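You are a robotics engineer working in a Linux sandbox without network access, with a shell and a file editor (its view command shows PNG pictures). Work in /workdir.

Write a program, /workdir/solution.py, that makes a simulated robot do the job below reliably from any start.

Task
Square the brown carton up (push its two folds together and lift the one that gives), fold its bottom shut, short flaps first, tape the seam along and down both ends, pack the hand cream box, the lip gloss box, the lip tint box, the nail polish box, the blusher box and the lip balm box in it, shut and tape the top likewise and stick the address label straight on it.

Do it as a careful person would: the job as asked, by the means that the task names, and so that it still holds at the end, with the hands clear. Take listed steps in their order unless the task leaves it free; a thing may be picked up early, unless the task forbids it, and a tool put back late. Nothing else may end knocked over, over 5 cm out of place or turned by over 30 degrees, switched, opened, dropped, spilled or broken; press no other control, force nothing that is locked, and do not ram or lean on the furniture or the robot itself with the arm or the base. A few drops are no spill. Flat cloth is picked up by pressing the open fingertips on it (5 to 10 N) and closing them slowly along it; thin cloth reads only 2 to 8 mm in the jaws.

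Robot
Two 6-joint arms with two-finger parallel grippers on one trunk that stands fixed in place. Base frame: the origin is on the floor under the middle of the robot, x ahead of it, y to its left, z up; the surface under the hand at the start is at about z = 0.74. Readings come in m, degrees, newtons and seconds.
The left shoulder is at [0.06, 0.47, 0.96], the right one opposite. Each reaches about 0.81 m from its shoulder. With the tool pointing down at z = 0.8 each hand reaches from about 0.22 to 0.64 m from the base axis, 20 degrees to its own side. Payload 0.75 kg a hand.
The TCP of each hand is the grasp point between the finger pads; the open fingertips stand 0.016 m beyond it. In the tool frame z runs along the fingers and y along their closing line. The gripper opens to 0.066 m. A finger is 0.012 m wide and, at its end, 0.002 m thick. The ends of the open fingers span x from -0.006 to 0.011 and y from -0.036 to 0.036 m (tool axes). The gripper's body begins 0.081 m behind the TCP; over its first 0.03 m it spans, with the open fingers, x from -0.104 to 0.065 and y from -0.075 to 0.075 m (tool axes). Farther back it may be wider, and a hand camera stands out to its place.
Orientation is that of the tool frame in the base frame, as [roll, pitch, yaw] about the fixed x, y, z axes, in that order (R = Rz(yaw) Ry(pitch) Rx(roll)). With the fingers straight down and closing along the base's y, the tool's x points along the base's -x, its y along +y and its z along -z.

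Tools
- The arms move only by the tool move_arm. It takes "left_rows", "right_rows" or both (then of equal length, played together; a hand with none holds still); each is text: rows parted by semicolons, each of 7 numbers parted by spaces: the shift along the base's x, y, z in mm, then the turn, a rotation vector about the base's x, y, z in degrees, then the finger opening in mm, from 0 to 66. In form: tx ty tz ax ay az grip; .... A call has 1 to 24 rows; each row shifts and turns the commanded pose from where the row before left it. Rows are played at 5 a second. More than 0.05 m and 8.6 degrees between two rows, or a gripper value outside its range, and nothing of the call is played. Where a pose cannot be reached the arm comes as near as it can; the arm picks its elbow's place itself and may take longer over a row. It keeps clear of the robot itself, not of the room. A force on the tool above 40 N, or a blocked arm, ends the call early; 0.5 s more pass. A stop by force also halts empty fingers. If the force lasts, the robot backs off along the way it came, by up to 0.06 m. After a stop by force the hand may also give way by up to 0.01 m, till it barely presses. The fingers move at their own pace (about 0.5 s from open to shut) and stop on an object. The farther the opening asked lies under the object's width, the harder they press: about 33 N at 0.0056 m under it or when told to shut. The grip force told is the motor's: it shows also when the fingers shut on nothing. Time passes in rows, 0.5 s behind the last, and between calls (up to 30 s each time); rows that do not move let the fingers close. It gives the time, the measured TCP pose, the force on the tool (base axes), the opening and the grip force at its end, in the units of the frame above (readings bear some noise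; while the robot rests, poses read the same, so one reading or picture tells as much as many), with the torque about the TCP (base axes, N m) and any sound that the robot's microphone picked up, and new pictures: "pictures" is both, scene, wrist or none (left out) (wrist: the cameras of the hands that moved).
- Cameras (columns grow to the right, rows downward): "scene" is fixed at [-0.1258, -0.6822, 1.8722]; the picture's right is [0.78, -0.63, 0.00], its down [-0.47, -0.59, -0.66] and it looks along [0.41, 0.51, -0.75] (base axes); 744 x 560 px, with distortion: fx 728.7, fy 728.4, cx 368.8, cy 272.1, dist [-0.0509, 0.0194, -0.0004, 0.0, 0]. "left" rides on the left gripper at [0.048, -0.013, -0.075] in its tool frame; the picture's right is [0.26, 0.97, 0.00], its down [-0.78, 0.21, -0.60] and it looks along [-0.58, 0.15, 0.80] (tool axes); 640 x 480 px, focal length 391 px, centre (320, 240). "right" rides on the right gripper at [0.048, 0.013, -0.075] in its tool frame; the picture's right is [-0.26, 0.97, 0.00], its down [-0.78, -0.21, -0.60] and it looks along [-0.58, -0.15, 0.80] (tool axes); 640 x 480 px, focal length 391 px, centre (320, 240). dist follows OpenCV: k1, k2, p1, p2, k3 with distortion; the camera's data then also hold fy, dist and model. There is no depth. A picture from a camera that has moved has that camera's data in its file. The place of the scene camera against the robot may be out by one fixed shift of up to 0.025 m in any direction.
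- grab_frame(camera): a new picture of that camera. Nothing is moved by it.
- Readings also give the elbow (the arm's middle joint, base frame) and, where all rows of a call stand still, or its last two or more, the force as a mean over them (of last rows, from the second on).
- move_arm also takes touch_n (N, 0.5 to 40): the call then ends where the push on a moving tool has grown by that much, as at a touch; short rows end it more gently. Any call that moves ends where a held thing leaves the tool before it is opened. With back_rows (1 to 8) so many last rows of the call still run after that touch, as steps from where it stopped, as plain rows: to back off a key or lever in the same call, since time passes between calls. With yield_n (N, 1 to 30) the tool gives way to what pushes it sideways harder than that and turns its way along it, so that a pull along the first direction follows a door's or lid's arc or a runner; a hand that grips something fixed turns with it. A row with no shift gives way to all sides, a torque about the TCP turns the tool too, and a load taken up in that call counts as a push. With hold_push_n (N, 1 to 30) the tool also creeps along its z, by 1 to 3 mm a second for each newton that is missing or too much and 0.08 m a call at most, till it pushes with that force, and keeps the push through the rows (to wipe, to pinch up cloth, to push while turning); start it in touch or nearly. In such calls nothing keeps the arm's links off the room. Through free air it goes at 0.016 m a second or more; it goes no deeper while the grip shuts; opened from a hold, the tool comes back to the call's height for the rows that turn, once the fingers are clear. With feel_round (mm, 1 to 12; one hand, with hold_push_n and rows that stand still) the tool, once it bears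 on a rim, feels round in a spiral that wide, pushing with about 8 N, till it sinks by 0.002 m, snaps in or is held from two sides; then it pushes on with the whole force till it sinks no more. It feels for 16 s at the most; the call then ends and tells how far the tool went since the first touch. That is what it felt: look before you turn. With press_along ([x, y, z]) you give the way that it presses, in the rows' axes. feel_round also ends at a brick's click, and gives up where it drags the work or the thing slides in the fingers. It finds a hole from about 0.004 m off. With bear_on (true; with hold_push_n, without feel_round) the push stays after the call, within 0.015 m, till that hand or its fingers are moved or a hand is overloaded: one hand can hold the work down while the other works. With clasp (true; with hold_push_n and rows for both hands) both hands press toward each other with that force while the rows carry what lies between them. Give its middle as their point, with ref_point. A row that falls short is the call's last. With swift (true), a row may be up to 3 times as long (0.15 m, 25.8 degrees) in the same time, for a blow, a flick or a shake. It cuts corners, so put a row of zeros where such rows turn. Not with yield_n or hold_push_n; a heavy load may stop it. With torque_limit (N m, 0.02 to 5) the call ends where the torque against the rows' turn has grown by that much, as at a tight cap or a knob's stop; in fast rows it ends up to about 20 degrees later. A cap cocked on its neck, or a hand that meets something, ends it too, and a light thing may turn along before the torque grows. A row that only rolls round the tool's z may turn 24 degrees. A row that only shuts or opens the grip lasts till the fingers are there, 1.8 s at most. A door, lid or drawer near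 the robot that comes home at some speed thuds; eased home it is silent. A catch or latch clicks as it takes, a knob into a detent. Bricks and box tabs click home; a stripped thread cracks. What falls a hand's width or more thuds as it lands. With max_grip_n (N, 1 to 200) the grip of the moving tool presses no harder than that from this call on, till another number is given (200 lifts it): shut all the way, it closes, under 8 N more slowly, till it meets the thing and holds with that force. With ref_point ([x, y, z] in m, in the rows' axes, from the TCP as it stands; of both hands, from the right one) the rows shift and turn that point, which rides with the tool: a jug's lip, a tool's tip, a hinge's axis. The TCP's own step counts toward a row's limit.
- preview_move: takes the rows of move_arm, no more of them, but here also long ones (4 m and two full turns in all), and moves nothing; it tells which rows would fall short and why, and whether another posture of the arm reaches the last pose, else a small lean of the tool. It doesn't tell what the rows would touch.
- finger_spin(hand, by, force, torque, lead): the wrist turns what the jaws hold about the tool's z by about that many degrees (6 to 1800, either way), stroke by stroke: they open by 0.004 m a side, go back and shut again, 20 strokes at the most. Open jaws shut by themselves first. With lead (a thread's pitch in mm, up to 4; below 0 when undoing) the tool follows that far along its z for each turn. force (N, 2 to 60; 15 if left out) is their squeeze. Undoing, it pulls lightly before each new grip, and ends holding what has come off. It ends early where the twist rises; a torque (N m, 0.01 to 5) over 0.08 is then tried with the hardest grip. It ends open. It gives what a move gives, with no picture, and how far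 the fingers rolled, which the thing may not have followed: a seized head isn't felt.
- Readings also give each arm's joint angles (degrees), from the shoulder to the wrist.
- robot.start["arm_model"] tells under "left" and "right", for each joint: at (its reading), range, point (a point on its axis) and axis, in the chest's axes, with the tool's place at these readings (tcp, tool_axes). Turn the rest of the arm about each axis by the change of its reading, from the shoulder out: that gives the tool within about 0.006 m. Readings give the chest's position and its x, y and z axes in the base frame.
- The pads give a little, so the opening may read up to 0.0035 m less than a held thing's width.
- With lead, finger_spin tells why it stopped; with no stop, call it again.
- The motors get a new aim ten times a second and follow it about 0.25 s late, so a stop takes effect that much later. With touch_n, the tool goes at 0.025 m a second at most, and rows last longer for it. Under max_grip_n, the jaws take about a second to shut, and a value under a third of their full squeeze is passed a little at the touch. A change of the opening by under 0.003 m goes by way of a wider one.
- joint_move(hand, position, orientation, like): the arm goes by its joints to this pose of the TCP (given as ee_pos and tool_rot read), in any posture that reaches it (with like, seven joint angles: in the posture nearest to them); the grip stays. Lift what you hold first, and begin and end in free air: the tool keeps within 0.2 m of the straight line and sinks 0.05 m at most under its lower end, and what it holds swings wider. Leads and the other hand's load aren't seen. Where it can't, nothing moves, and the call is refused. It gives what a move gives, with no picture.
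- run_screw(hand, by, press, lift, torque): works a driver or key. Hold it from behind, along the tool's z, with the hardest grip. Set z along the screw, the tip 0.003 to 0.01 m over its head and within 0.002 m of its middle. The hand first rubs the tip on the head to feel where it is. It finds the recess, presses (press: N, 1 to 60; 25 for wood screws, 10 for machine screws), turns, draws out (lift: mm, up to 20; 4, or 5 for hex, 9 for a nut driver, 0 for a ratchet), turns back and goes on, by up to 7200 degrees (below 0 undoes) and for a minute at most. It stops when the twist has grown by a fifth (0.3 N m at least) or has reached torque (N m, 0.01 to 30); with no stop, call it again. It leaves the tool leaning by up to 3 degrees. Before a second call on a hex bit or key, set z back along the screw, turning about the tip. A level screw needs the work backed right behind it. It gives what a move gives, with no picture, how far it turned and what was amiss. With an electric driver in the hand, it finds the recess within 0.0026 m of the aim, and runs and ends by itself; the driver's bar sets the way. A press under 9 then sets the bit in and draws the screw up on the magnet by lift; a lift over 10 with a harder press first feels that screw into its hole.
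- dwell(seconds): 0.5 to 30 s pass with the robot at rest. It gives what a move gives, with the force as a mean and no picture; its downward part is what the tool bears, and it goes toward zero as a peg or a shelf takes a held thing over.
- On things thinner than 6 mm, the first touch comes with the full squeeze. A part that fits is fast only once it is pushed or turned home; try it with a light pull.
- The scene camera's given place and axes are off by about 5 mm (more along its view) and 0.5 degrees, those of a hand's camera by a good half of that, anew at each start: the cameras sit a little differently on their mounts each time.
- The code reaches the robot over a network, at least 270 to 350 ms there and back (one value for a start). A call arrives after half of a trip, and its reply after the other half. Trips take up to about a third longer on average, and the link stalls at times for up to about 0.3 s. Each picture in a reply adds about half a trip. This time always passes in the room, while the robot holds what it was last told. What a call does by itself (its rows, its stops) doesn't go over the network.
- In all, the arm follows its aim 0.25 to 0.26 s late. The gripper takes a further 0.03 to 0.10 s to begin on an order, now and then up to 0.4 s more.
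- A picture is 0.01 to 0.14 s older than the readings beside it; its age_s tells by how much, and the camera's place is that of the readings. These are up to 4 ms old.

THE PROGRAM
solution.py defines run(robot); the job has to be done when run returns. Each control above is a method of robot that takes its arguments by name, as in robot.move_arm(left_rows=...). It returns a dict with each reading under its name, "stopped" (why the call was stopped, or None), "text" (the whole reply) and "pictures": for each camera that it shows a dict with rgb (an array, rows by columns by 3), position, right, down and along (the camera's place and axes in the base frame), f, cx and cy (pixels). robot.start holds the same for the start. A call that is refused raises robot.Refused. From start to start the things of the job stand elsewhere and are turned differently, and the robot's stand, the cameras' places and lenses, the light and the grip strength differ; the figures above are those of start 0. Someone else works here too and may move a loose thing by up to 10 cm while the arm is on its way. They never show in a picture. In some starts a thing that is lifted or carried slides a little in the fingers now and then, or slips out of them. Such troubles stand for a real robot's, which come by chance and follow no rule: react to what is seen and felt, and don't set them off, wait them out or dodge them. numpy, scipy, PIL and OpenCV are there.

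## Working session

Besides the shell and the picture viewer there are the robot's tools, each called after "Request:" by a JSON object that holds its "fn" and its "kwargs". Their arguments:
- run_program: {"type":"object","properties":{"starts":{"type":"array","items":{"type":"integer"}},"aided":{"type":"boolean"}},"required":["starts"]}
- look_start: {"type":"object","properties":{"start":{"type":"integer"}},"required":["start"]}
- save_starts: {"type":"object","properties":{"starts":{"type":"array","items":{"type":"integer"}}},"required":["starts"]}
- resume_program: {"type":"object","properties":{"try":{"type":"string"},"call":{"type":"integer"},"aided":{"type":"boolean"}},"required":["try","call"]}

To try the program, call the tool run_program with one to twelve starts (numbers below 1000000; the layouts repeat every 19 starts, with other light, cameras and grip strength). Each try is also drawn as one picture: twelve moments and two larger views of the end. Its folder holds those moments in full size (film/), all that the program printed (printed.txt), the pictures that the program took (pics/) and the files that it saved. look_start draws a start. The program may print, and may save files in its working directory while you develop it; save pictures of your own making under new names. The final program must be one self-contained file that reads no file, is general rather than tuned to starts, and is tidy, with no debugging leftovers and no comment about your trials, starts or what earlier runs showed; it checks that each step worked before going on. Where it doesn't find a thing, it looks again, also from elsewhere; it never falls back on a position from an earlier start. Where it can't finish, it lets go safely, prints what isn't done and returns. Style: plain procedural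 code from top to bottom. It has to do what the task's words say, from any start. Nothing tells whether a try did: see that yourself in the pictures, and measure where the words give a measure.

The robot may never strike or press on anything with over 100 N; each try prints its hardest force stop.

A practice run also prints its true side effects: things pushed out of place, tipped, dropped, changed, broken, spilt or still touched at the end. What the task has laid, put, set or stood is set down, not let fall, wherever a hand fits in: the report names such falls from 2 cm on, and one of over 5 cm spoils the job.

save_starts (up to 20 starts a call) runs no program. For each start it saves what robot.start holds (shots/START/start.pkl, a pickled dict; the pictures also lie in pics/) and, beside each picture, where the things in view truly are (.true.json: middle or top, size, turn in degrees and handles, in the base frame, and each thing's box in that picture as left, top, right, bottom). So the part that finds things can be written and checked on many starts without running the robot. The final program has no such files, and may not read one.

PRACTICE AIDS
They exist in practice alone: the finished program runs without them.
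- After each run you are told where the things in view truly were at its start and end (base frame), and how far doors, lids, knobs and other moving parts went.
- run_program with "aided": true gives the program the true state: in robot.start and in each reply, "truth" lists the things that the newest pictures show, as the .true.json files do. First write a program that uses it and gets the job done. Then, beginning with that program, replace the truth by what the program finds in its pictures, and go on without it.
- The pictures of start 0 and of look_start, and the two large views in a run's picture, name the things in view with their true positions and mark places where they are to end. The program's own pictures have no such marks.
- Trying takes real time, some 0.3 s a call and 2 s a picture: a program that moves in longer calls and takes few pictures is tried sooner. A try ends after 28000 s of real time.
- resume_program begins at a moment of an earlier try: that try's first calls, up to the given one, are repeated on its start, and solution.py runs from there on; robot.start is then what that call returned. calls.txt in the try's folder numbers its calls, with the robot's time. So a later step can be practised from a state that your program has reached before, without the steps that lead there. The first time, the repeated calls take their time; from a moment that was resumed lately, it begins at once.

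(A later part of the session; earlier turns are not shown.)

```bash
cd /workdir/dev; wc -l [a-m]_*.py y_dev.py; cat g_handle.py
```

```text
   350 a_base.py
   327 b_vision.py
   240 c_plan.py
    85 d_edges.py
    75 e_survey.py
    66 f_see.py
   227 g_handle.py
   240 h_square.py
   320 i_tape.py
   160 j_pack.py
    95 k_label.py
   249 l_things.py
    41 m_job.py
   231 y_dev.py
  2706 total


# ---------------------------------------------------------------- moving the carton with both hands

SPRING, CREASE = rad(50), (0.32, 0.16)
OUTER = vec(LONG / 2 + BOARD, DEEP / 2, SHORT / 2 + BOARD)


def box_boards(box):
    """The twelve boards of a carton given by its middle, axes, shear and flap angles."""
    up = vec(np.cos(box["shear"]), 0, np.sin(box["shear"]))
    return boards(box["at"] - box["R"] @ up * SHORT / 2, box["R"], box["shear"], box["flaps"])


def box_corners(box):
    centres, axes, halves = box_boards(box)
    signs = np.array([[a, b, c] for a in (-1, 1) for b in (-1, 1) for c in (-1, 1)])
    return (centres[:, None] + np.einsum("si,bi,bij->bsj", signs, halves, axes)).reshape(-1, 3)


def carried(pose, before, after):
    """A pose that moves along with the carton."""
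    R = after["R"] @ before["R"].T
    return after["at"] + R @ (pose[0] - before["at"]), R @ pose[1]


def long_axis(box):
    """The direction of the seam, pointing to the left."""
    return box["R"][:, 0] * np.sign(box["R"][1, 0])


def upside_down(box):
    return box["R"][2, 1] < -0.7


def standing(box):
    return abs(box["R"][2, 1]) > 0.7


def clasp_path(stations, hand, offset, lean, angle, flip, swivel, share):
    """A hand's way to an end wall of the carton, along with it through the stations, and off it again.

    The hand is swivelled off the wall's normal and follows a share of the carton's turn."""
    box = stations[0]
    normal = long_axis(box) * SIDE[hand]
    point, across = box["at"] + normal * OUTER[0] + offset, np.cross(EZ, long_axis(box))
    lean = across * np.cos(lean) + EZ * np.sin(lean)
    R = tool(-rot_z(swivel) @ normal * np.cos(angle) - lean * np.sin(angle), x=-flip * lean)
    way = [tip_pose(carried((point, R), box, s)[0], turn(share * turn_of(s["R"] @ box["R"].T)) @ R, (0.003 - 0.005 * flip, 0, TIP))
           for s in stations]
    last = stations[-1]["R"] @ box["R"].T @ normal
    return [shifted(way[0], 0.025 * normal + 0.02 * EZ)] + way + [shifted(way[-1], 0.02 * last + 0.02 * EZ)]


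def clasp(stations, offset, attitudes, opening, force):
    """Clasp the carton's end walls between the fingertips of both hands and take it through some poses."""
    stations, paths = [S["box"]] + stations, {}
    for h in HANDS:
        paths.update(best_of(({h: clasp_path(stations, h, offset, *a)} for a in attitudes), leave_out=("carton",)))
    enter(paths, {h: opening for h in HANDS})
    move({h: paths[h][1:2] for h in HANDS}, 0.05)
    for k, station in enumerate(stations):
        axis = station["R"] @ stations[0]["R"].T @ long_axis(stations[0])
        S["push"] = {h: -force * SIDE[h] * axis for h in HANDS}
        move({h: [paths[h][k + 1]] for h in HANDS}, 0.1, rest=0 if k else 2)
    relax()
    move({h: paths[h][-1:] for h in HANDS}, 0.05)
    S["box"] = resting(stations[-1])


def shove(place, seam):
    """Bring the standing carton to a place, with its seam along a heading. Open flaps are kept off the table."""
    box = S["box"]
    angle, lift = 1.08 * wrap(seam - bearing(long_axis(box))), 0.004 * upside_down(box)
    count = 1 + int(abs(angle) / rad(22))
    stations = [dict(box, R=rot_z(angle * k / count) @ box["R"],
                     at=box["at"] + (place - box["at"]) * (1, 1, 0) * k / count + lift * EZ) for k in range(1, count + 1)]
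    attitudes = [(np.pi / 2, rad(a), 1, angle / 2 + rad(off), 0) for off in (0, -10, -20, -30, 10, -40, -50) for a in (55, 62, 70)]
    clasp(stations + [resting(stations[-1])], 0.022 * EZ, attitudes, 0.0, 4.0)


def tumble(place):
    """Turn the carton over by a quarter, its upper side away from the robot.

    Its own weight swings it round between the fingertips, so the hands turn less than it does."""
    box = S["box"]
    axis = long_axis(box)
    stations = []
    for share, gap in ((0, 0.008), (0.33, 0.012), (0.67, 0.012), (1, 0.012), (1, -0.002)):
        R = rot_z(share * wrap(np.pi / 2 - bearing(axis))) @ turn(axis * share * np.pi / 2) @ box["R"]
        stations.append(resting(dict(box, R=R, at=box["at"] + share * (place - box["at"])), gap))
    attitudes = [(rad(lean), rad(a), flip, 0, 0.88) for flip in (1, -1) for a in (45, 35, 55) for lean in (90, 75, 60, 45)]
    clasp(stations, 0.038 * np.cross(EZ, axis), attitudes, 0.04, 5.0)


def hinge(box, flap):
    """A flap's hinge: its middle, and the directions along it, along the open flap and into the carton."""
    centres, axes, _ = box_boards(dict(box, flaps=np.zeros(8)))
    along, out, inward = axes[4 + flap]
    return centres[4 + flap] - out * FLAP / 2, along, out, inward


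def resting(box, gap=0.0):
    """The carton raised or lowered until its lowest corner is a gap above the table."""
    return dict(box, at=box["at"] + EZ * (TABLE + gap - box_corners(box)[:, 2].min()))


def stand_up(place, yaw):
    """Pinch the uppermost flap that faces the robot and stand the lying carton on its other end."""
    box = S["box"]
    flap = max(range(8), key=lambda k: hinge(box, k)[0][2] - hinge(box, k)[2][0])
    middle, along, out, inward = hinge(box, flap)
    axis = unit(np.cross(out, EZ))
    stations = []
    for share, gap in ((0.4, 0.004), (0.7, 0.01), (1, 0.015), (1, -0.003)):
        R = rot_z(share * wrap(yaw - bearing(axis))) @ turn(axis * share * np.pi / 2) @ box["R"]
        stations.append(resting(dict(box, R=R, at=box["at"] + share * (place - box["at"])), gap))
    candidates = []
    for pitch in rad([24, 32, 40]):
        for skew in rad([20, -20, 27, -27, 35, -35, 5, -5, 48, -48]):
            for h in sorted(HANDS, key=lambda h: -SIDE[h] * (middle[1] - 0.02)):
                for flip in (1, -1):
                    R = tool(along * np.sin(skew) - out * np.cos(skew), y=flip * inward)
                    grasp, first = (tip_pose(middle + out * (FLAP - 0.024), turn(axis * a) @ R) for a in (0, pitch))
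                    way = [shifted(first, -0.04 * first[1][:, 2]), first] + [carried(grasp, box, s) for s in stations]
                    candidates.append({h: way + [shifted(way[-1], -0.045 * way[-1][1][:, 2])]})
    paths = best_of(candidates, 0.012, leave_out=("carton",))
    (h, path), = paths.items()
    travel({h: ik(h, *path[0]), other_hand(h): parked(other_hand(h))}, {h: 0.05})
    move({h: path[1:2]}, 0.06)
    set_grip(h, 0)
    for pose in path[2:-1]:
        move({h: [pose]}, 0.1)
    set_grip(h, 0.05)
    move({h: path[-1:]}, 0.06)
    S["box"] = resting(stations[-1])


def upper_flaps(box):
    """The short and the long flaps at the end of the carton that is up."""
    first = 0 if upside_down(box) else 4
    return [first + 1, first + 3], [first, first + 2]


def on_flap(box, flap, angle, radius, face=1):
    """A point on the outer (1) or inner (-1) face of a flap that is folded in by an angle."""
    middle, _, out, inward = hinge(box, flap)
    c, s = np.cos(angle), np.sin(angle)
    return middle + radius * (out * c + inward * s) + face * BOARD / 2 * (out * s - inward * c)


def flap_push(box, flap, angle, radius, face):
    """The force that it takes to hold a flap at an angle."""
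    _, _, out, inward = hinge(box, flap)
    moment = CREASE[flap % 2] * face * np.clip(2 * face * (angle - box["flaps"][flap]) / SPRING, 0, 1)
    return (inward * np.cos(angle) - out * np.sin(angle)) * moment / radius


def flap_path(box, flap, hand, steps, face, slant, roll):
    """The closed fingers' way to a flap, along with it through steps of (angle, radius, lean), and off it."""
    _, along, _, inward = hinge(box, flap)
    sideways = along * np.copysign(1, along[1]) * SIDE[hand] * np.tan(slant)
    way = []
    for angle, radius, lean in steps:
        point = on_flap(box, flap, rad(angle), radius, face)
        if face > 0 > angle:
            point = on_flap(box, flap, rad(angle), FLAP) - (FLAP - radius) * EZ
        R = tool(inward * np.tan(rad(lean)) - EZ - sideways, x=-inward if (flap % 2 == 1) == (face > 0) else inward) @ rot_z(roll)
        toward = face * (inward * np.cos(rad(angle)) - EZ * np.sin(rad(angle)))
        way.append(tip_pose(point, R, (0.003 + 0.005 * np.clip(4 * toward @ R[:, 0], -1, 1), 0, TIP)))
    back = [shifted(pose, 0.004 * EZ) for pose in way[-2:-4:-1]]
    return [shifted(way[0], 0.05 * EZ)] + way + back + [shifted(back[-1], 0.07 * EZ - 0.02 * R[:, 2])]


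def bend_pair(pair, steps, face, attitudes, seconds):
    """Bend two facing flaps at once, one with each hand, so that the light carton stays put."""
    box = S["box"]

    def best_ways(hand, flap):
        ways = [flap_path(box, flap, hand, steps, face, *rad(attitude)) for attitude in attitudes]
        return sorted(ways, key=lambda way: -min(merit({hand: way}, 0.0, ("carton",)), 0.008))[:5]

    candidates = []
    for left, right in (pair, pair[::-1]):
        if hinge(box, left)[0][1] > hinge(box, right)[0][1] - 0.1:
            ways = best_ways("left", left), best_ways("right", right)
            candidates += [(a + b, {"left": ways[0][a], "right": ways[1][b]}) for a in range(5) for b in range(5)]
    paths = best_of((paths for _, paths in sorted(candidates, key=lambda item: item[0])), 0.008, opening=0.0, leave_out=("carton",))
    flaps = {h: min(pair, key=lambda k: norm(hinge(box, k)[0] - paths[h][1][0])) for h in HANDS}
    enter(paths, {h: 0.0 for h in HANDS})
    for k, (angle, radius, _) in enumerate(steps):
        S["push"] = {h: flap_push(box, flaps[h], rad(angle), radius, face) for h in HANDS}
        move({h: [paths[h][k + 1]] for h in HANDS}, 0.06)
        if max(norm(lag(h)) for h in HANDS) > 0.026:
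            break
    else:
        call("dwell", seconds=seconds)
    relax()
    move({h: paths[h][len(steps) + 1:] for h in HANDS}, 0.08)
    box["flaps"][pair] = rad(steps[-1][0]) - face * SPRING


def lead_in(pair, lean):
    """Steps that gather two flaps from wherever they stand until they are upright."""
    first = deg(S["box"]["flaps"][pair].min()) - 24
    return [(angle, 0.056, lean) for angle in np.linspace(min(first, -15), 0, 2 + int(abs(first) / 35))]


def fold_short_flaps():
    """Push both short flaps in, and on past their place, so that they stay shut."""
    pair = upper_flaps(S["box"])[0]
    steps = [(20, 0.055, 35), (45, 0.052, 35), (70, 0.047, 35), (95, 0.04, 33), (122, 0.034, 26), (140, 0.033, 21), (156, 0.027, 20)]
    bend_pair(pair, lead_in(pair, 35) + steps, 1, [(slant, 0) for slant in (0, 6, -6, 12, -12)], 12)


def fold_long_flaps():
    """Press both long flaps shut once; they spring half open again."""
    pair = upper_flaps(S["box"])[1]
    steps = [(20, 0.056, 30), (45, 0.052, 30), (70, 0.048, 30), (92, 0.044, 30)]
    bend_pair(pair, lead_in(pair, 30) + steps, 1, [(slant, roll) for roll in (0, -20, 20, -40, 40) for slant in (0, 15, 30)], 12)


def spread_pair(pair):
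    """Bend two facing flaps outward, to make room for the hand."""
    steps = [(angle, 0.058, 0) for angle in (20, 0, -30, -60, -90, -118)]
    slants = (0, 10, -10, 20, -20) if pair[0] % 2 else (16, 20, 24, 28, 35)
    bend_pair(pair, steps, -1, [(slant, 0) for slant in slants], 8)
```

```bash
cd /workdir/dev; cat a_base.py c_plan.py
```

```text
import cv2
import numpy as np
from scipy.ndimage import map_coordinates
from scipy.optimize import minimize
from scipy.spatial.transform import Rotation

TABLE = 0.74
HANDS = ("left", "right")
SIDE = {"left": 1.0, "right": -1.0}
EX, EY, EZ = np.eye(3)
rad, deg, norm = np.radians, np.degrees, np.linalg.norm

# What the program knows at the moment: last reply, commands, calibration, things.
S = {}


class Unfinished(Exception):
    """A step did not work out and cannot be made good."""


# ---------------------------------------------------------------- geometry

def vec(*v):
    return np.array(v, float)


def unit(v):
    return np.asarray(v, float) / norm(v)


def wrap(a):
    return (a + np.pi) % (2 * np.pi) - np.pi


def turn(v):
    return Rotation.from_rotvec(v).as_matrix()


def turn_of(R):
    return Rotation.from_matrix(R).as_rotvec()


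def rot_y(a):
    c, s = np.cos(a), np.sin(a)
    return np.array([[c, 0, s], [0, 1, 0], [-s, 0, c]])


def rot_z(a):
    c, s = np.cos(a), np.sin(a)
    return np.array([[c, -s, 0], [s, c, 0], [0, 0, 1]])


def heading(a):
    return vec(np.cos(a), np.sin(a), 0)


def bearing(v):
    return np.arctan2(v[1], v[0])


def tool(z, x=None, y=None):
    """Tool axes with the fingers along z and either x or y as near as may be to the one given."""
    z = unit(z)
    x = unit(np.cross(y, z)) if x is None else unit(x - z * np.dot(x, z))
    return np.column_stack([x, np.cross(z, x), z])


def shifted(pose, by):
    return pose[0] + by, pose[1]


def tip_pose(point, R, local=(0.003, 0, 0.016)):
    """The tool pose that has a point of the fingertips at the given place."""
    return point - R @ np.array(local), R


# ---------------------------------------------------------------- arm model

SHOULDER = {h: vec(0.06, 0.47 * SIDE[h], 0.96) for h in HANDS}
JOINT_SIGN = {"left": vec(-1, 1, 1, -1, 1, -1), "right": np.ones(6)}
LIMITS = rad([[-120, 120], [-80, 64], [30, 165], [-164, 164], [10, 116], [-166, 166]])
UPPER_ARM, FOREARM, HAND = vec(0.0595, 0, 0.3), 0.3, 0.1997
SAG = rad([0, 1.0, 1.15, 4.2, 3.2, 0])
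FRICTION = rad([0.12, 0.53, 0.35, 0.17, 0.2, 0.18])
STIFFNESS = vec(65, 400, 340, 70, 130, 10)
TIP = 0.016


def chain(hand, q):
    """TCP, tool axes, and a point on and the direction of each joint's axis."""
    base = rot_z(q[0])
    upper = base @ rot_y(q[1])
    fore = upper @ rot_y(q[2])
    rolled = fore @ rot_z(q[3])
    R = rolled @ rot_y(q[4]) @ rot_z(q[5])
    elbow = SHOULDER[hand] + upper @ UPPER_ARM
    wrist = elbow + FOREARM * fore[:, 2]
    points = np.array([SHOULDER[hand], SHOULDER[hand], elbow, wrist, wrist, wrist])
    axes = np.array([EZ, base[:, 1], base[:, 1], fore[:, 2], rolled[:, 1], R[:, 2]])
    return wrist + HAND * R[:, 2], R, points, axes


def fk(hand, q):
    return chain(hand, q)[:2]


def solve(hand, p, R, branch=1):
    """Joint angles that put the tool at p, R, whatever their limits, or None beyond the reach."""
    w = p - HAND * R[:, 2] - SHOULDER[hand]
    upper = norm(UPPER_ARM)
    c = (w @ w - upper ** 2 - FOREARM ** 2) / (2 * upper * FOREARM)
    if abs(c) > 1:
        return None
    bend, crook = np.arccos(c), np.arctan2(UPPER_ARM[0], UPPER_ARM[2])
    lift = np.arctan2(norm(w[:2]), w[2]) - crook
    lift -= np.arctan2(FOREARM * np.sin(bend), upper + FOREARM * c)
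    M = (rot_z(bearing(w)) @ rot_y(lift + bend + crook)).T @ R
    return vec(bearing(w), lift, bend + crook, np.arctan2(branch * M[1, 2], branch * M[0, 2]),
               branch * np.arccos(np.clip(M[2, 2], -1, 1)), np.arctan2(branch * M[2, 1], -branch * M[2, 0]))


def room_in_joints(q):
    """How far the joints are from their limits, the stretched elbow and the straight wrist."""
    return -1.0 if q is None else min((q - LIMITS[:, 0]).min(), (LIMITS[:, 1] - q).min())


def ik(hand, p, R, slack=0.0):
    q = solve(hand, p, R)
    return q if room_in_joints(q) > -slack else None


def sag(hand, q):
    """How far each joint hangs beyond its command under the arm's own weight."""
    p, R, points, axes = chain(hand, q)
    masses = ((points[2], 1.0, 2), (points[3], 1.0, 3), (p - 0.1 * R[:, 2], 0.8, 6))
    load = np.zeros(6)
    for at, mass, joints in masses:
        load[:joints] -= mass * np.cross(axes, at - points)[:joints, 2]
    return SAG * load


def give(hand, q, force):
    """How far each joint gives way when the fingertips push with a force."""
    p, R, points, axes = chain(hand, q)
    return np.cross(axes, p + TIP * R[:, 2] - points) @ force / STIFFNESS


def read_pose(hand, reply):
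    R = Rotation.from_euler("xyz", reply[hand + "_tool_rot"], degrees=True).as_matrix()
    return np.array(reply[hand + "_ee_pos"], float), R


def read_joints(hand, reply):
    q = rad(np.delete(reply[hand + "_joint angles"], 2)) * JOINT_SIGN[hand]
    finer = solve(hand, *read_pose(hand, reply), 1 if q[4] > 0 else -1)
    return finer if finer is not None and np.abs(finer - q).max() < 0.01 else q


def joints(hand):
    return read_joints(hand, S["reply"]) + S["offset"][hand]


def where(hand):
    """The tool's true pose, by the last reading and the calibration."""
    return fk(hand, joints(hand))


def aim(hand):
    """The pose the tool was last sent to."""
    return fk(hand, S["q"][hand])


def width(hand):
    return S["reply"][hand + "_width"]


def holds(hand, size):
    """Whether the fingers have stopped on a thing of this width."""
    return -0.007 < width(hand) - size < 0.004


def lag(hand):
    """How far the tool is from where it was sent."""
    return where(hand)[0] - aim(hand)[0]


# ---------------------------------------------------------------- motion

def call(name, **arguments):
    """Call a control. Readings that its reply lacks are kept from the one before."""
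    S["reply"] = {**S["reply"], "pictures": {}, "heard": "", **getattr(S["robot"], name)(**arguments)}
    S["heard"] += " %s" % S["reply"]["heard"] if S["reply"]["heard"] else ""
    return S["reply"]


def command_pose(hand, q):
    """The command that brings the joints to q in spite of offset, sag and friction."""
    drag = np.clip(S["drag"][hand] + (q - S["q"][hand]) / rad(0.25), -1, 1)
    S["drag"][hand], S["q"][hand] = drag, q
    extra = FRICTION * drag + give(hand, q, S["push"][hand]) - sag(hand, q)
    return fk(hand, q - S["offset"][hand] + extra)


def row_text(hand, q, grip):
    (p0, R0), (p1, R1) = S["command"][hand], command_pose(hand, q)
    shift, swing = p1 - p0, turn_of(R1 @ R0.T)
    shift *= min(1, 0.0495 / max(norm(shift), 1e-9))
    swing *= min(1, rad(8.5) / max(norm(swing), 1e-9))
    S["command"][hand], S["grip"][hand] = (p0 + shift, turn(swing) @ R0), grip
    return " ".join("%.3f" % v for v in (*shift * 1000, *deg(swing), grip * 1000))


def take_stop(hands):
    """After a stop the robot's command is near the measured pose."""
    for h in hands:
        S["command"][h], S["q"][h], S["drag"][h] = read_pose(h, S["reply"]), joints(h), np.zeros(6)
    S["unsure"] = set(HANDS)


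def trim(hand):
    """In free air, what the tool is off its aim tells where the robot's command truly stands."""
    share = 1.0 if hand in S["unsure"] else 0.5
    S["unsure"].discard(hand)
    (p0, R0), (p1, R1), (p, R) = aim(hand), where(hand), S["command"][hand]
    S["command"][hand] = p + share * (p1 - p0), turn(share * turn_of(R1 @ R0.T)) @ R


def play(tracks, pictures=None, **options):
    """Play a list of (joints, opening) for each hand. False if the robot stopped on the way."""
    count = max(len(t) for t in tracks.values())
    for start in range(0, count, 24):
        span = range(start, min(start + 24, count))
        rows = {h + "_rows": ";".join(row_text(h, *t[min(k, len(t) - 1)]) for k in span)
                for h, t in tracks.items()}
        if pictures and span[-1] == count - 1:
            rows["pictures"] = pictures
        reply = call("move_arm", **rows, **options)
        if reply["stopped"] or "out of reach" in reply["text"]:
            take_stop(tracks)
            return False
    return True


def between(a, b, t):
    return a[0] + (b[0] - a[0]) * t, turn(turn_of(b[1] @ a[1].T) * t) @ a[1]


def rows_needed(a, b, speed):
    angle = deg(norm(turn_of(b[1] @ a[1].T)))
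    return int(np.ceil(max(norm(b[0] - a[0]) / (speed * 0.2), angle / min(7.0, speed * 60), 1)))


def track_through(hand, poses, slack=0.0):
    """Joint angles along the poses, or None if they do not follow each other within the limits."""
    track = []
    for p, R in poses:
        q = ik(hand, p, R, slack)
        if q is None or (track and np.abs(q - track[-1]).max() > 1.0):
            return None
        track.append(q)
    return track


def within_reach(hand, pose):
    """A pose that is just out of reach, drawn in toward the shoulder."""
    arm = pose[0] - HAND * pose[1][:, 2] - SHOULDER[hand]
    return shifted(pose, -unit(arm) * np.clip(norm(arm) - 0.598, 0, 0.012))


def move(paths, speed=0.1, grip=None, rest=0, **options):
    """Move the hands in step, in straight lines through their lists of poses."""
    last = {h: aim(h) for h in paths}
    poses = {h: [] for h in paths}
    for k in range(max(len(p) for p in paths.values())):
        goal = {h: p[min(k, len(p) - 1)] for h, p in paths.items()}
        count = max(rows_needed(last[h], goal[h], speed) for h in paths)
        for h in paths:
            poses[h] += [within_reach(h, between(last[h], goal[h], (i + 1) / count)) for i in range(count)]
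        last = goal
    tracks = {}
    for h in paths:
        track = track_through(h, [aim(h)] + poses[h] + poses[h][-1:] * rest, rad(5))
        if track is None:
            raise Unfinished("the %s hand cannot reach %s" % (h, np.round(last[h][0], 2)))
        opening = (grip or {}).get(h, S["grip"][h])
        tracks[h] = [(q, opening) for q in track[1:]]
    return play(tracks, **options)


def set_grip(hand, opening, rest=2, **options):
    return play({hand: [(S["q"][hand], opening)] * (1 + rest)}, **options)


def relax():
    S["push"] = {h: np.zeros(3) for h in HANDS}


def joint_line(hand, q0, q1, step=0.04):
    count = max(1, int(np.abs(q1 - q0).max() / rad(14)))
    for _ in range(60):
        track = [q0 + (q1 - q0) * k / count for k in range(count + 1)]
        poses = [fk(hand, q) for q in track]
        if all(norm(b[0] - a[0]) < step and norm(turn_of(b[1] @ a[1].T)) < rad(7.3)
               for a, b in zip(poses, poses[1:])):
            break
        count += 1 + count // 10
    return track[1:]


def joint_track(hand, stations):
    track = [S["q"][hand]]
    for q in stations:
        track += joint_line(hand, track[-1], q)
    return track[1:]


def swing(goals, grip=None, rest=0, **options):
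    """Move the hands by their joints, in straight lines through their lists of postures."""
    tracks = {h: joint_track(h, stations) + stations[-1:] * rest for h, stations in goals.items()}
    return play({h: [(q, (grip or {}).get(h, S["grip"][h])) for q in t] for h, t in tracks.items()}, **options)


def jump(hand, q):
    """Let the robot find its own way to a posture; this also makes its command known."""
    before = {key: S[key][hand] for key in ("q", "drag")}
    p, R = command_pose(hand, q)
    try:
        call("joint_move", hand=hand, position=p.tolist(),
             orientation=Rotation.from_matrix(R).as_euler("xyz", degrees=True).tolist(),
             like=np.insert(deg(q * JOINT_SIGN[hand]), 2, 0).tolist())
    except S["robot"].Refused:
        S["q"][hand], S["drag"][hand] = before["q"], before["drag"]
        return False
    S["command"][hand] = p, R
    S["unsure"].discard(hand)
    if S["reply"]["stopped"]:
        take_stop([hand])
    return not S["reply"]["stopped"]


def begin(robot):
    S.clear()
    S.update(robot=robot, reply=robot.start, heard="", command={}, q={}, drag={},
             grip={h: 0.066 for h in HANDS}, offset={h: np.zeros(6) for h in HANDS},
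             push={h: np.zeros(3) for h in HANDS},
             things={}, goods={}, source={}, fingers={}, whites={h: [] for h in HANDS},
             held={h: np.zeros((0, 4)) for h in HANDS},
             mount={c: np.zeros(6) for c in HANDS + ("scene",)})
    take_stop(HANDS)



# ---------------------------------------------------------------- keeping clear

# Balls (x, y, z, radius) that cover a finger, and the rest of the hand, in tool axes.
FINGER_BALLS = np.array([[3, 2, 11, 6], [2, 5, -4, 10], [0, 9, -24, 16], [0, 11, -50, 24]]) / 1000
HAND_BALLS = np.array([[0, y, -94, 22] for y in (-58, -29, 0, 29, 58)]
                      + [[50, 0, -90, 18], [28, 0, -95, 20], [-97, 0, -115, 30], [-60, 0, -112, 24],
                         [-8, 0, -125, 34], [-8, 0, -162, 34], [0, 0, -200, 36]]) / 1000
DOWN = tool(-EZ, x=-EX)
LIFTS = ((0.05, 0), (0, 0.05), (0.1, 0), (0.07, 0.07), (0.15, 0))


def block(centre, yaw, half):
    """An upright box, in the form that boards() gives."""
    return np.array([centre], float), rot_z(yaw).T[None], np.array([half], float)


def joined(boxes):
    return tuple(np.concatenate(part) for part in zip(*boxes))


FURNITURE = joined([block((0.5, 0, TABLE - 0.5), 0, (1, 2, 0.5)), block((-0.3, 0, 0.33), 0, (0.5, 2, 0.5)),
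                    block((0, 0, 1.9), 0, (2, 2, 0.5)),
                    (np.array([[0.80, 0, 0.85]]), rot_y(rad(20)).T[None], np.array([[0.12, 0.45, 0.25]]))])


def balls_of(hand, q, opening=None, fingers=True):
    """Balls that cover the arm, the hand and what it holds."""
    p, R, points, _ = chain(hand, q)
    gap = vec(0, (S["grip"][hand] if opening is None else opening) / 2, 0, 0)
    local = [HAND_BALLS]
    if fingers:
        local += [FINGER_BALLS + gap, (FINGER_BALLS + gap) * (1, -1, 1, 1), S["held"][hand]]
    local = np.vstack(local)
    forearm = np.linspace(points[3], points[2], 7)[1:]
    return np.vstack([np.column_stack([p + local[:, :3] @ R.T, local[:, 3]]),
                      np.column_stack([forearm, np.full(6, 0.036)])])


def surroundings(leave_out=()):
    """Boxes for the furniture and for all things whose place is known."""
    things = dict(S["things"], **({"carton": box_boards(S["box"])} if "box" in S else {}))
    return joined([FURNITURE] + [boxes for name, boxes in things.items() if name not in leave_out])


def gap_to_boxes(balls, boxes):
    centres, axes, halves = boxes
    beyond = np.abs((balls[None, :, :3] - centres[:, None]) @ axes.transpose(0, 2, 1)) - halves[:, None]
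    return (norm(np.maximum(beyond, 0), axis=2) + np.minimum(beyond.max(2), 0) - balls[:, 3]).min()


def gap_between(a, b):
    return (norm(a[:, None, :3] - b[None, :, :3], axis=2) - a[:, 3:] - b[:, 3]).min()


def other_hand(hand):
    return HANDS[hand == "left"]


def finer(poses, step=0.03):
    """The poses, with more between them."""
    result = poses[:1]
    for a, b in zip(poses, poses[1:]):
        count = rows_needed(a, b, step * 5)
        result += [between(a, b, (k + 1) / count) for k in range(count)]
    return result


def merit(paths, opening=None, leave_out=(), step=0.03):
    """How much room the joints and the hands' bodies have along paths; below 0 they won't do."""
    boxes, worst, swept = surroundings(leave_out), np.inf, {}
    for h, path in paths.items():
        track = track_through(h, finer(path, step))
        if track is None:
            return -1.0
        worst = min(worst, 0.1 * min(room_in_joints(q) for q in track),
                    *(gap_to_boxes(balls_of(h, q, fingers=False), boxes) for q in track))
        swept[h] = [balls_of(h, ik(h, *pose), opening) for pose in path]
    if len(paths) == 2:
        worst = min(worst, *(gap_between(a, b) for a, b in zip(swept["left"], swept["right"])))
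    return worst


def best_of(candidates, enough=0.02, **options):
    """Of several sets of paths, the first with enough room, or else the one with the most."""
    best = (0.0, None)
    for paths in candidates:
        best = max(best, (merit(paths, **options), paths), key=lambda item: item[0])
        if best[0] >= enough:
            break
    if best[1] is None:
        raise Unfinished("the hands have no room for their next move")
    return best[1]


def way_to(hand, goal, beside, opening, apart, margin=0.02):
    """Postures to go through to reach a goal, clear of the things and of the other arm's balls."""
    boxes, start = surroundings(), S["q"][hand]

    def gap(q):
        balls = balls_of(hand, q, opening)
        return min(gap_to_boxes(balls, boxes), gap_between(balls, beside) - apart)

    def length(a, b):
        return np.abs((b - a) * (0.6, 0.5, 0.4, 0.2, 0.22, 0.13)).sum()

    def free(a, b):
        for t in np.linspace(0, 1, int(length(a, b) / 0.025) + 3)[1:-1]:
            q = a + (b - a) * t
            if gap(q) < min(margin, *(g - 0.004 + 0.05 * length(q, end) for end, g in ends)):
                return False
        return True

    def raised(q):
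        p, R = fk(hand, q)
        return [r for r in (ik(hand, p + up * EZ - back * R[:, 2], R) for up, back in LIFTS) if r is not None]

    def shortened(way):
        k = next(k for k in range(len(way) - 1, 0, -1) if k == 1 or free(way[0], way[k]))
        return way[k:] if k == len(way) - 1 else way[k:k + 1] + shortened(way[k:])

    ends = [(start, gap(start)), (goal, gap(goal))]
    if free(start, goal):
        return [goal]
    random = np.random.default_rng(0)
    trees, hints = ([[start]], [[goal]]), (raised(start), raised(goal))
    for attempt in range(600):
        own = attempt % 2
        if hints[own]:
            q = hints[own].pop(0)
        else:
            q = start + (goal - start) * random.uniform() + rad([0, -25, -5, 0, 0, 0]) * random.uniform(0, 2)
            q = np.clip(q + random.normal(size=6) * (0.2 + attempt / 500), *LIMITS.T)
        if gap(q) > margin:
            branch, rest = (min(trees[k], key=lambda way: length(way[-1], q)) for k in (own, 1 - own))
            if free(branch[-1], q):
                trees[own].append(branch + [q])
                if free(q, rest[-1]):
                    return shortened((branch + [q] + rest[::-1])[::1 - 2 * own])
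    return None


def ways_to(goals, wide, apart):
    """Free ways for the hands to their goals, in an order in which they can go one by one."""
    for order in (list(goals), list(goals)[::-1])[:len(goals)]:
        at, ways = dict(S["q"]), {}
        for h in order:
            o = other_hand(h)
            ways[h], at[h] = way_to(h, goals[h], balls_of(o, at[o], wide[o]), wide[h], apart), goals[h]
        if all(way is not None for way in ways.values()):
            return ways
    return None


def in_step(ways, wide):
    """Whether both hands can go their ways at the same time."""
    tracks = {h: joint_track(h, ways[h]) for h in ways}
    return len(ways) == 2 and all(
        gap_between(*(balls_of(h, t[min(k, len(t) - 1)], wide[h]) for h, t in tracks.items())) > 0.03
        for k in range(max(map(len, tracks.values()))))


def rise(hand, by=0.05):
    """Lift a hand straight up, if it can."""
    goal = shifted(aim(hand), by * EZ)
    if track_through(hand, finer([aim(hand), goal]), rad(4)) is not None:
        move({hand: [goal]}, 0.08)


def let_go(hand, opening=0.066, up=0.07):
    """Open the fingers and lift the empty hand."""
    S["push"][hand], S["held"][hand] = np.zeros(3), np.zeros((0, 4))
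    S["source"].pop(hand, None)
    set_grip(hand, opening)
    rise(hand, up)


def travel(goals, grip=None, **options):
    """Take one hand or both to postures through free air. After a stop they rise and go again, farther apart."""
    grip = {h: (grip or {}).get(h, S["grip"][h]) for h in goals}
    wide = {h: max(S["grip"][h], grip.get(h, 0)) for h in HANDS}
    for attempt in range(4):
        ways = ways_to(goals, wide, 0.02 + 0.015 * attempt)
        if ways is not None:
            for part in [ways] if attempt == 0 and in_step(ways, wide) else [{h: ways[h]} for h in ways]:
                if not swing(part, grip, rest=1, **options):
                    break
                for h in part:
                    trim(h)
            else:
                return
        for h in goals:
            rise(h)
    raise Unfinished("there is no free way for the hands")


def enter(paths, grip=None, **options):
    """Take the hands to the first poses of their paths."""
    goals = {h: ik(h, *path[0], rad(3)) for h, path in paths.items()}
    if any(q is None for q in goals.values()):
        raise Unfinished("a place is out of reach")
    travel(goals, grip, **options)


def parked(hand):
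    return ik(hand, vec(0.30, 0.50 * SIDE[hand], 1.06), DOWN)


def park(*hands):
    travel({h: parked(h) for h in hands})


def viewing_posture(hand, eye, target, beside):
    """A posture in which the hand's camera sees the target, from as near to eye as the arm has room."""
    boxes = surroundings()
    for back in (0, 0.03, 0.06, 0.1, 0.15):
        place = eye + back * unit(SHOULDER[hand] + 0.15 * EZ - eye)
        options = []
        for roll in rad(np.arange(0, 360, 20)):
            axes = tool(target - place, y=heading(bearing(place - SHOULDER[hand])) + 0.5 * EZ) @ rot_z(roll)
            R = axes @ turn(-0.15 * EX) @ CAMERA_AXES[hand].T
            q = ik(hand, place - R @ CAMERA_AT[hand], R, -0.06)
            if q is not None:
                balls = balls_of(hand, q, 0.066)
                if min(gap_to_boxes(balls, boxes), gap_between(balls, beside) - 0.025) > 0.025:
                    options.append(q)
        if options:
            return min(options, key=lambda q: np.abs(q - S["q"][hand]).sum() + abs(q[3]))
    return parked(hand)


def look(views):
    """Pictures by the hands' cameras, each from an eye toward a target."""
    at = {h: parked(h) if h in views else S["q"][h] for h in HANDS}
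    for h, (eye, target) in views.items():
        at[h] = viewing_posture(h, eye, target, balls_of(other_hand(h), at[other_hand(h)], 0.066))
    travel({h: at[h] for h in views}, {h: 0.066 for h in views if h not in S["source"]}, pictures="wrist")
    taken = {h: snap(h) for h in sorted(views, key=lambda h: h not in S["reply"]["pictures"])}
    return [taken[h] for h in views]
```

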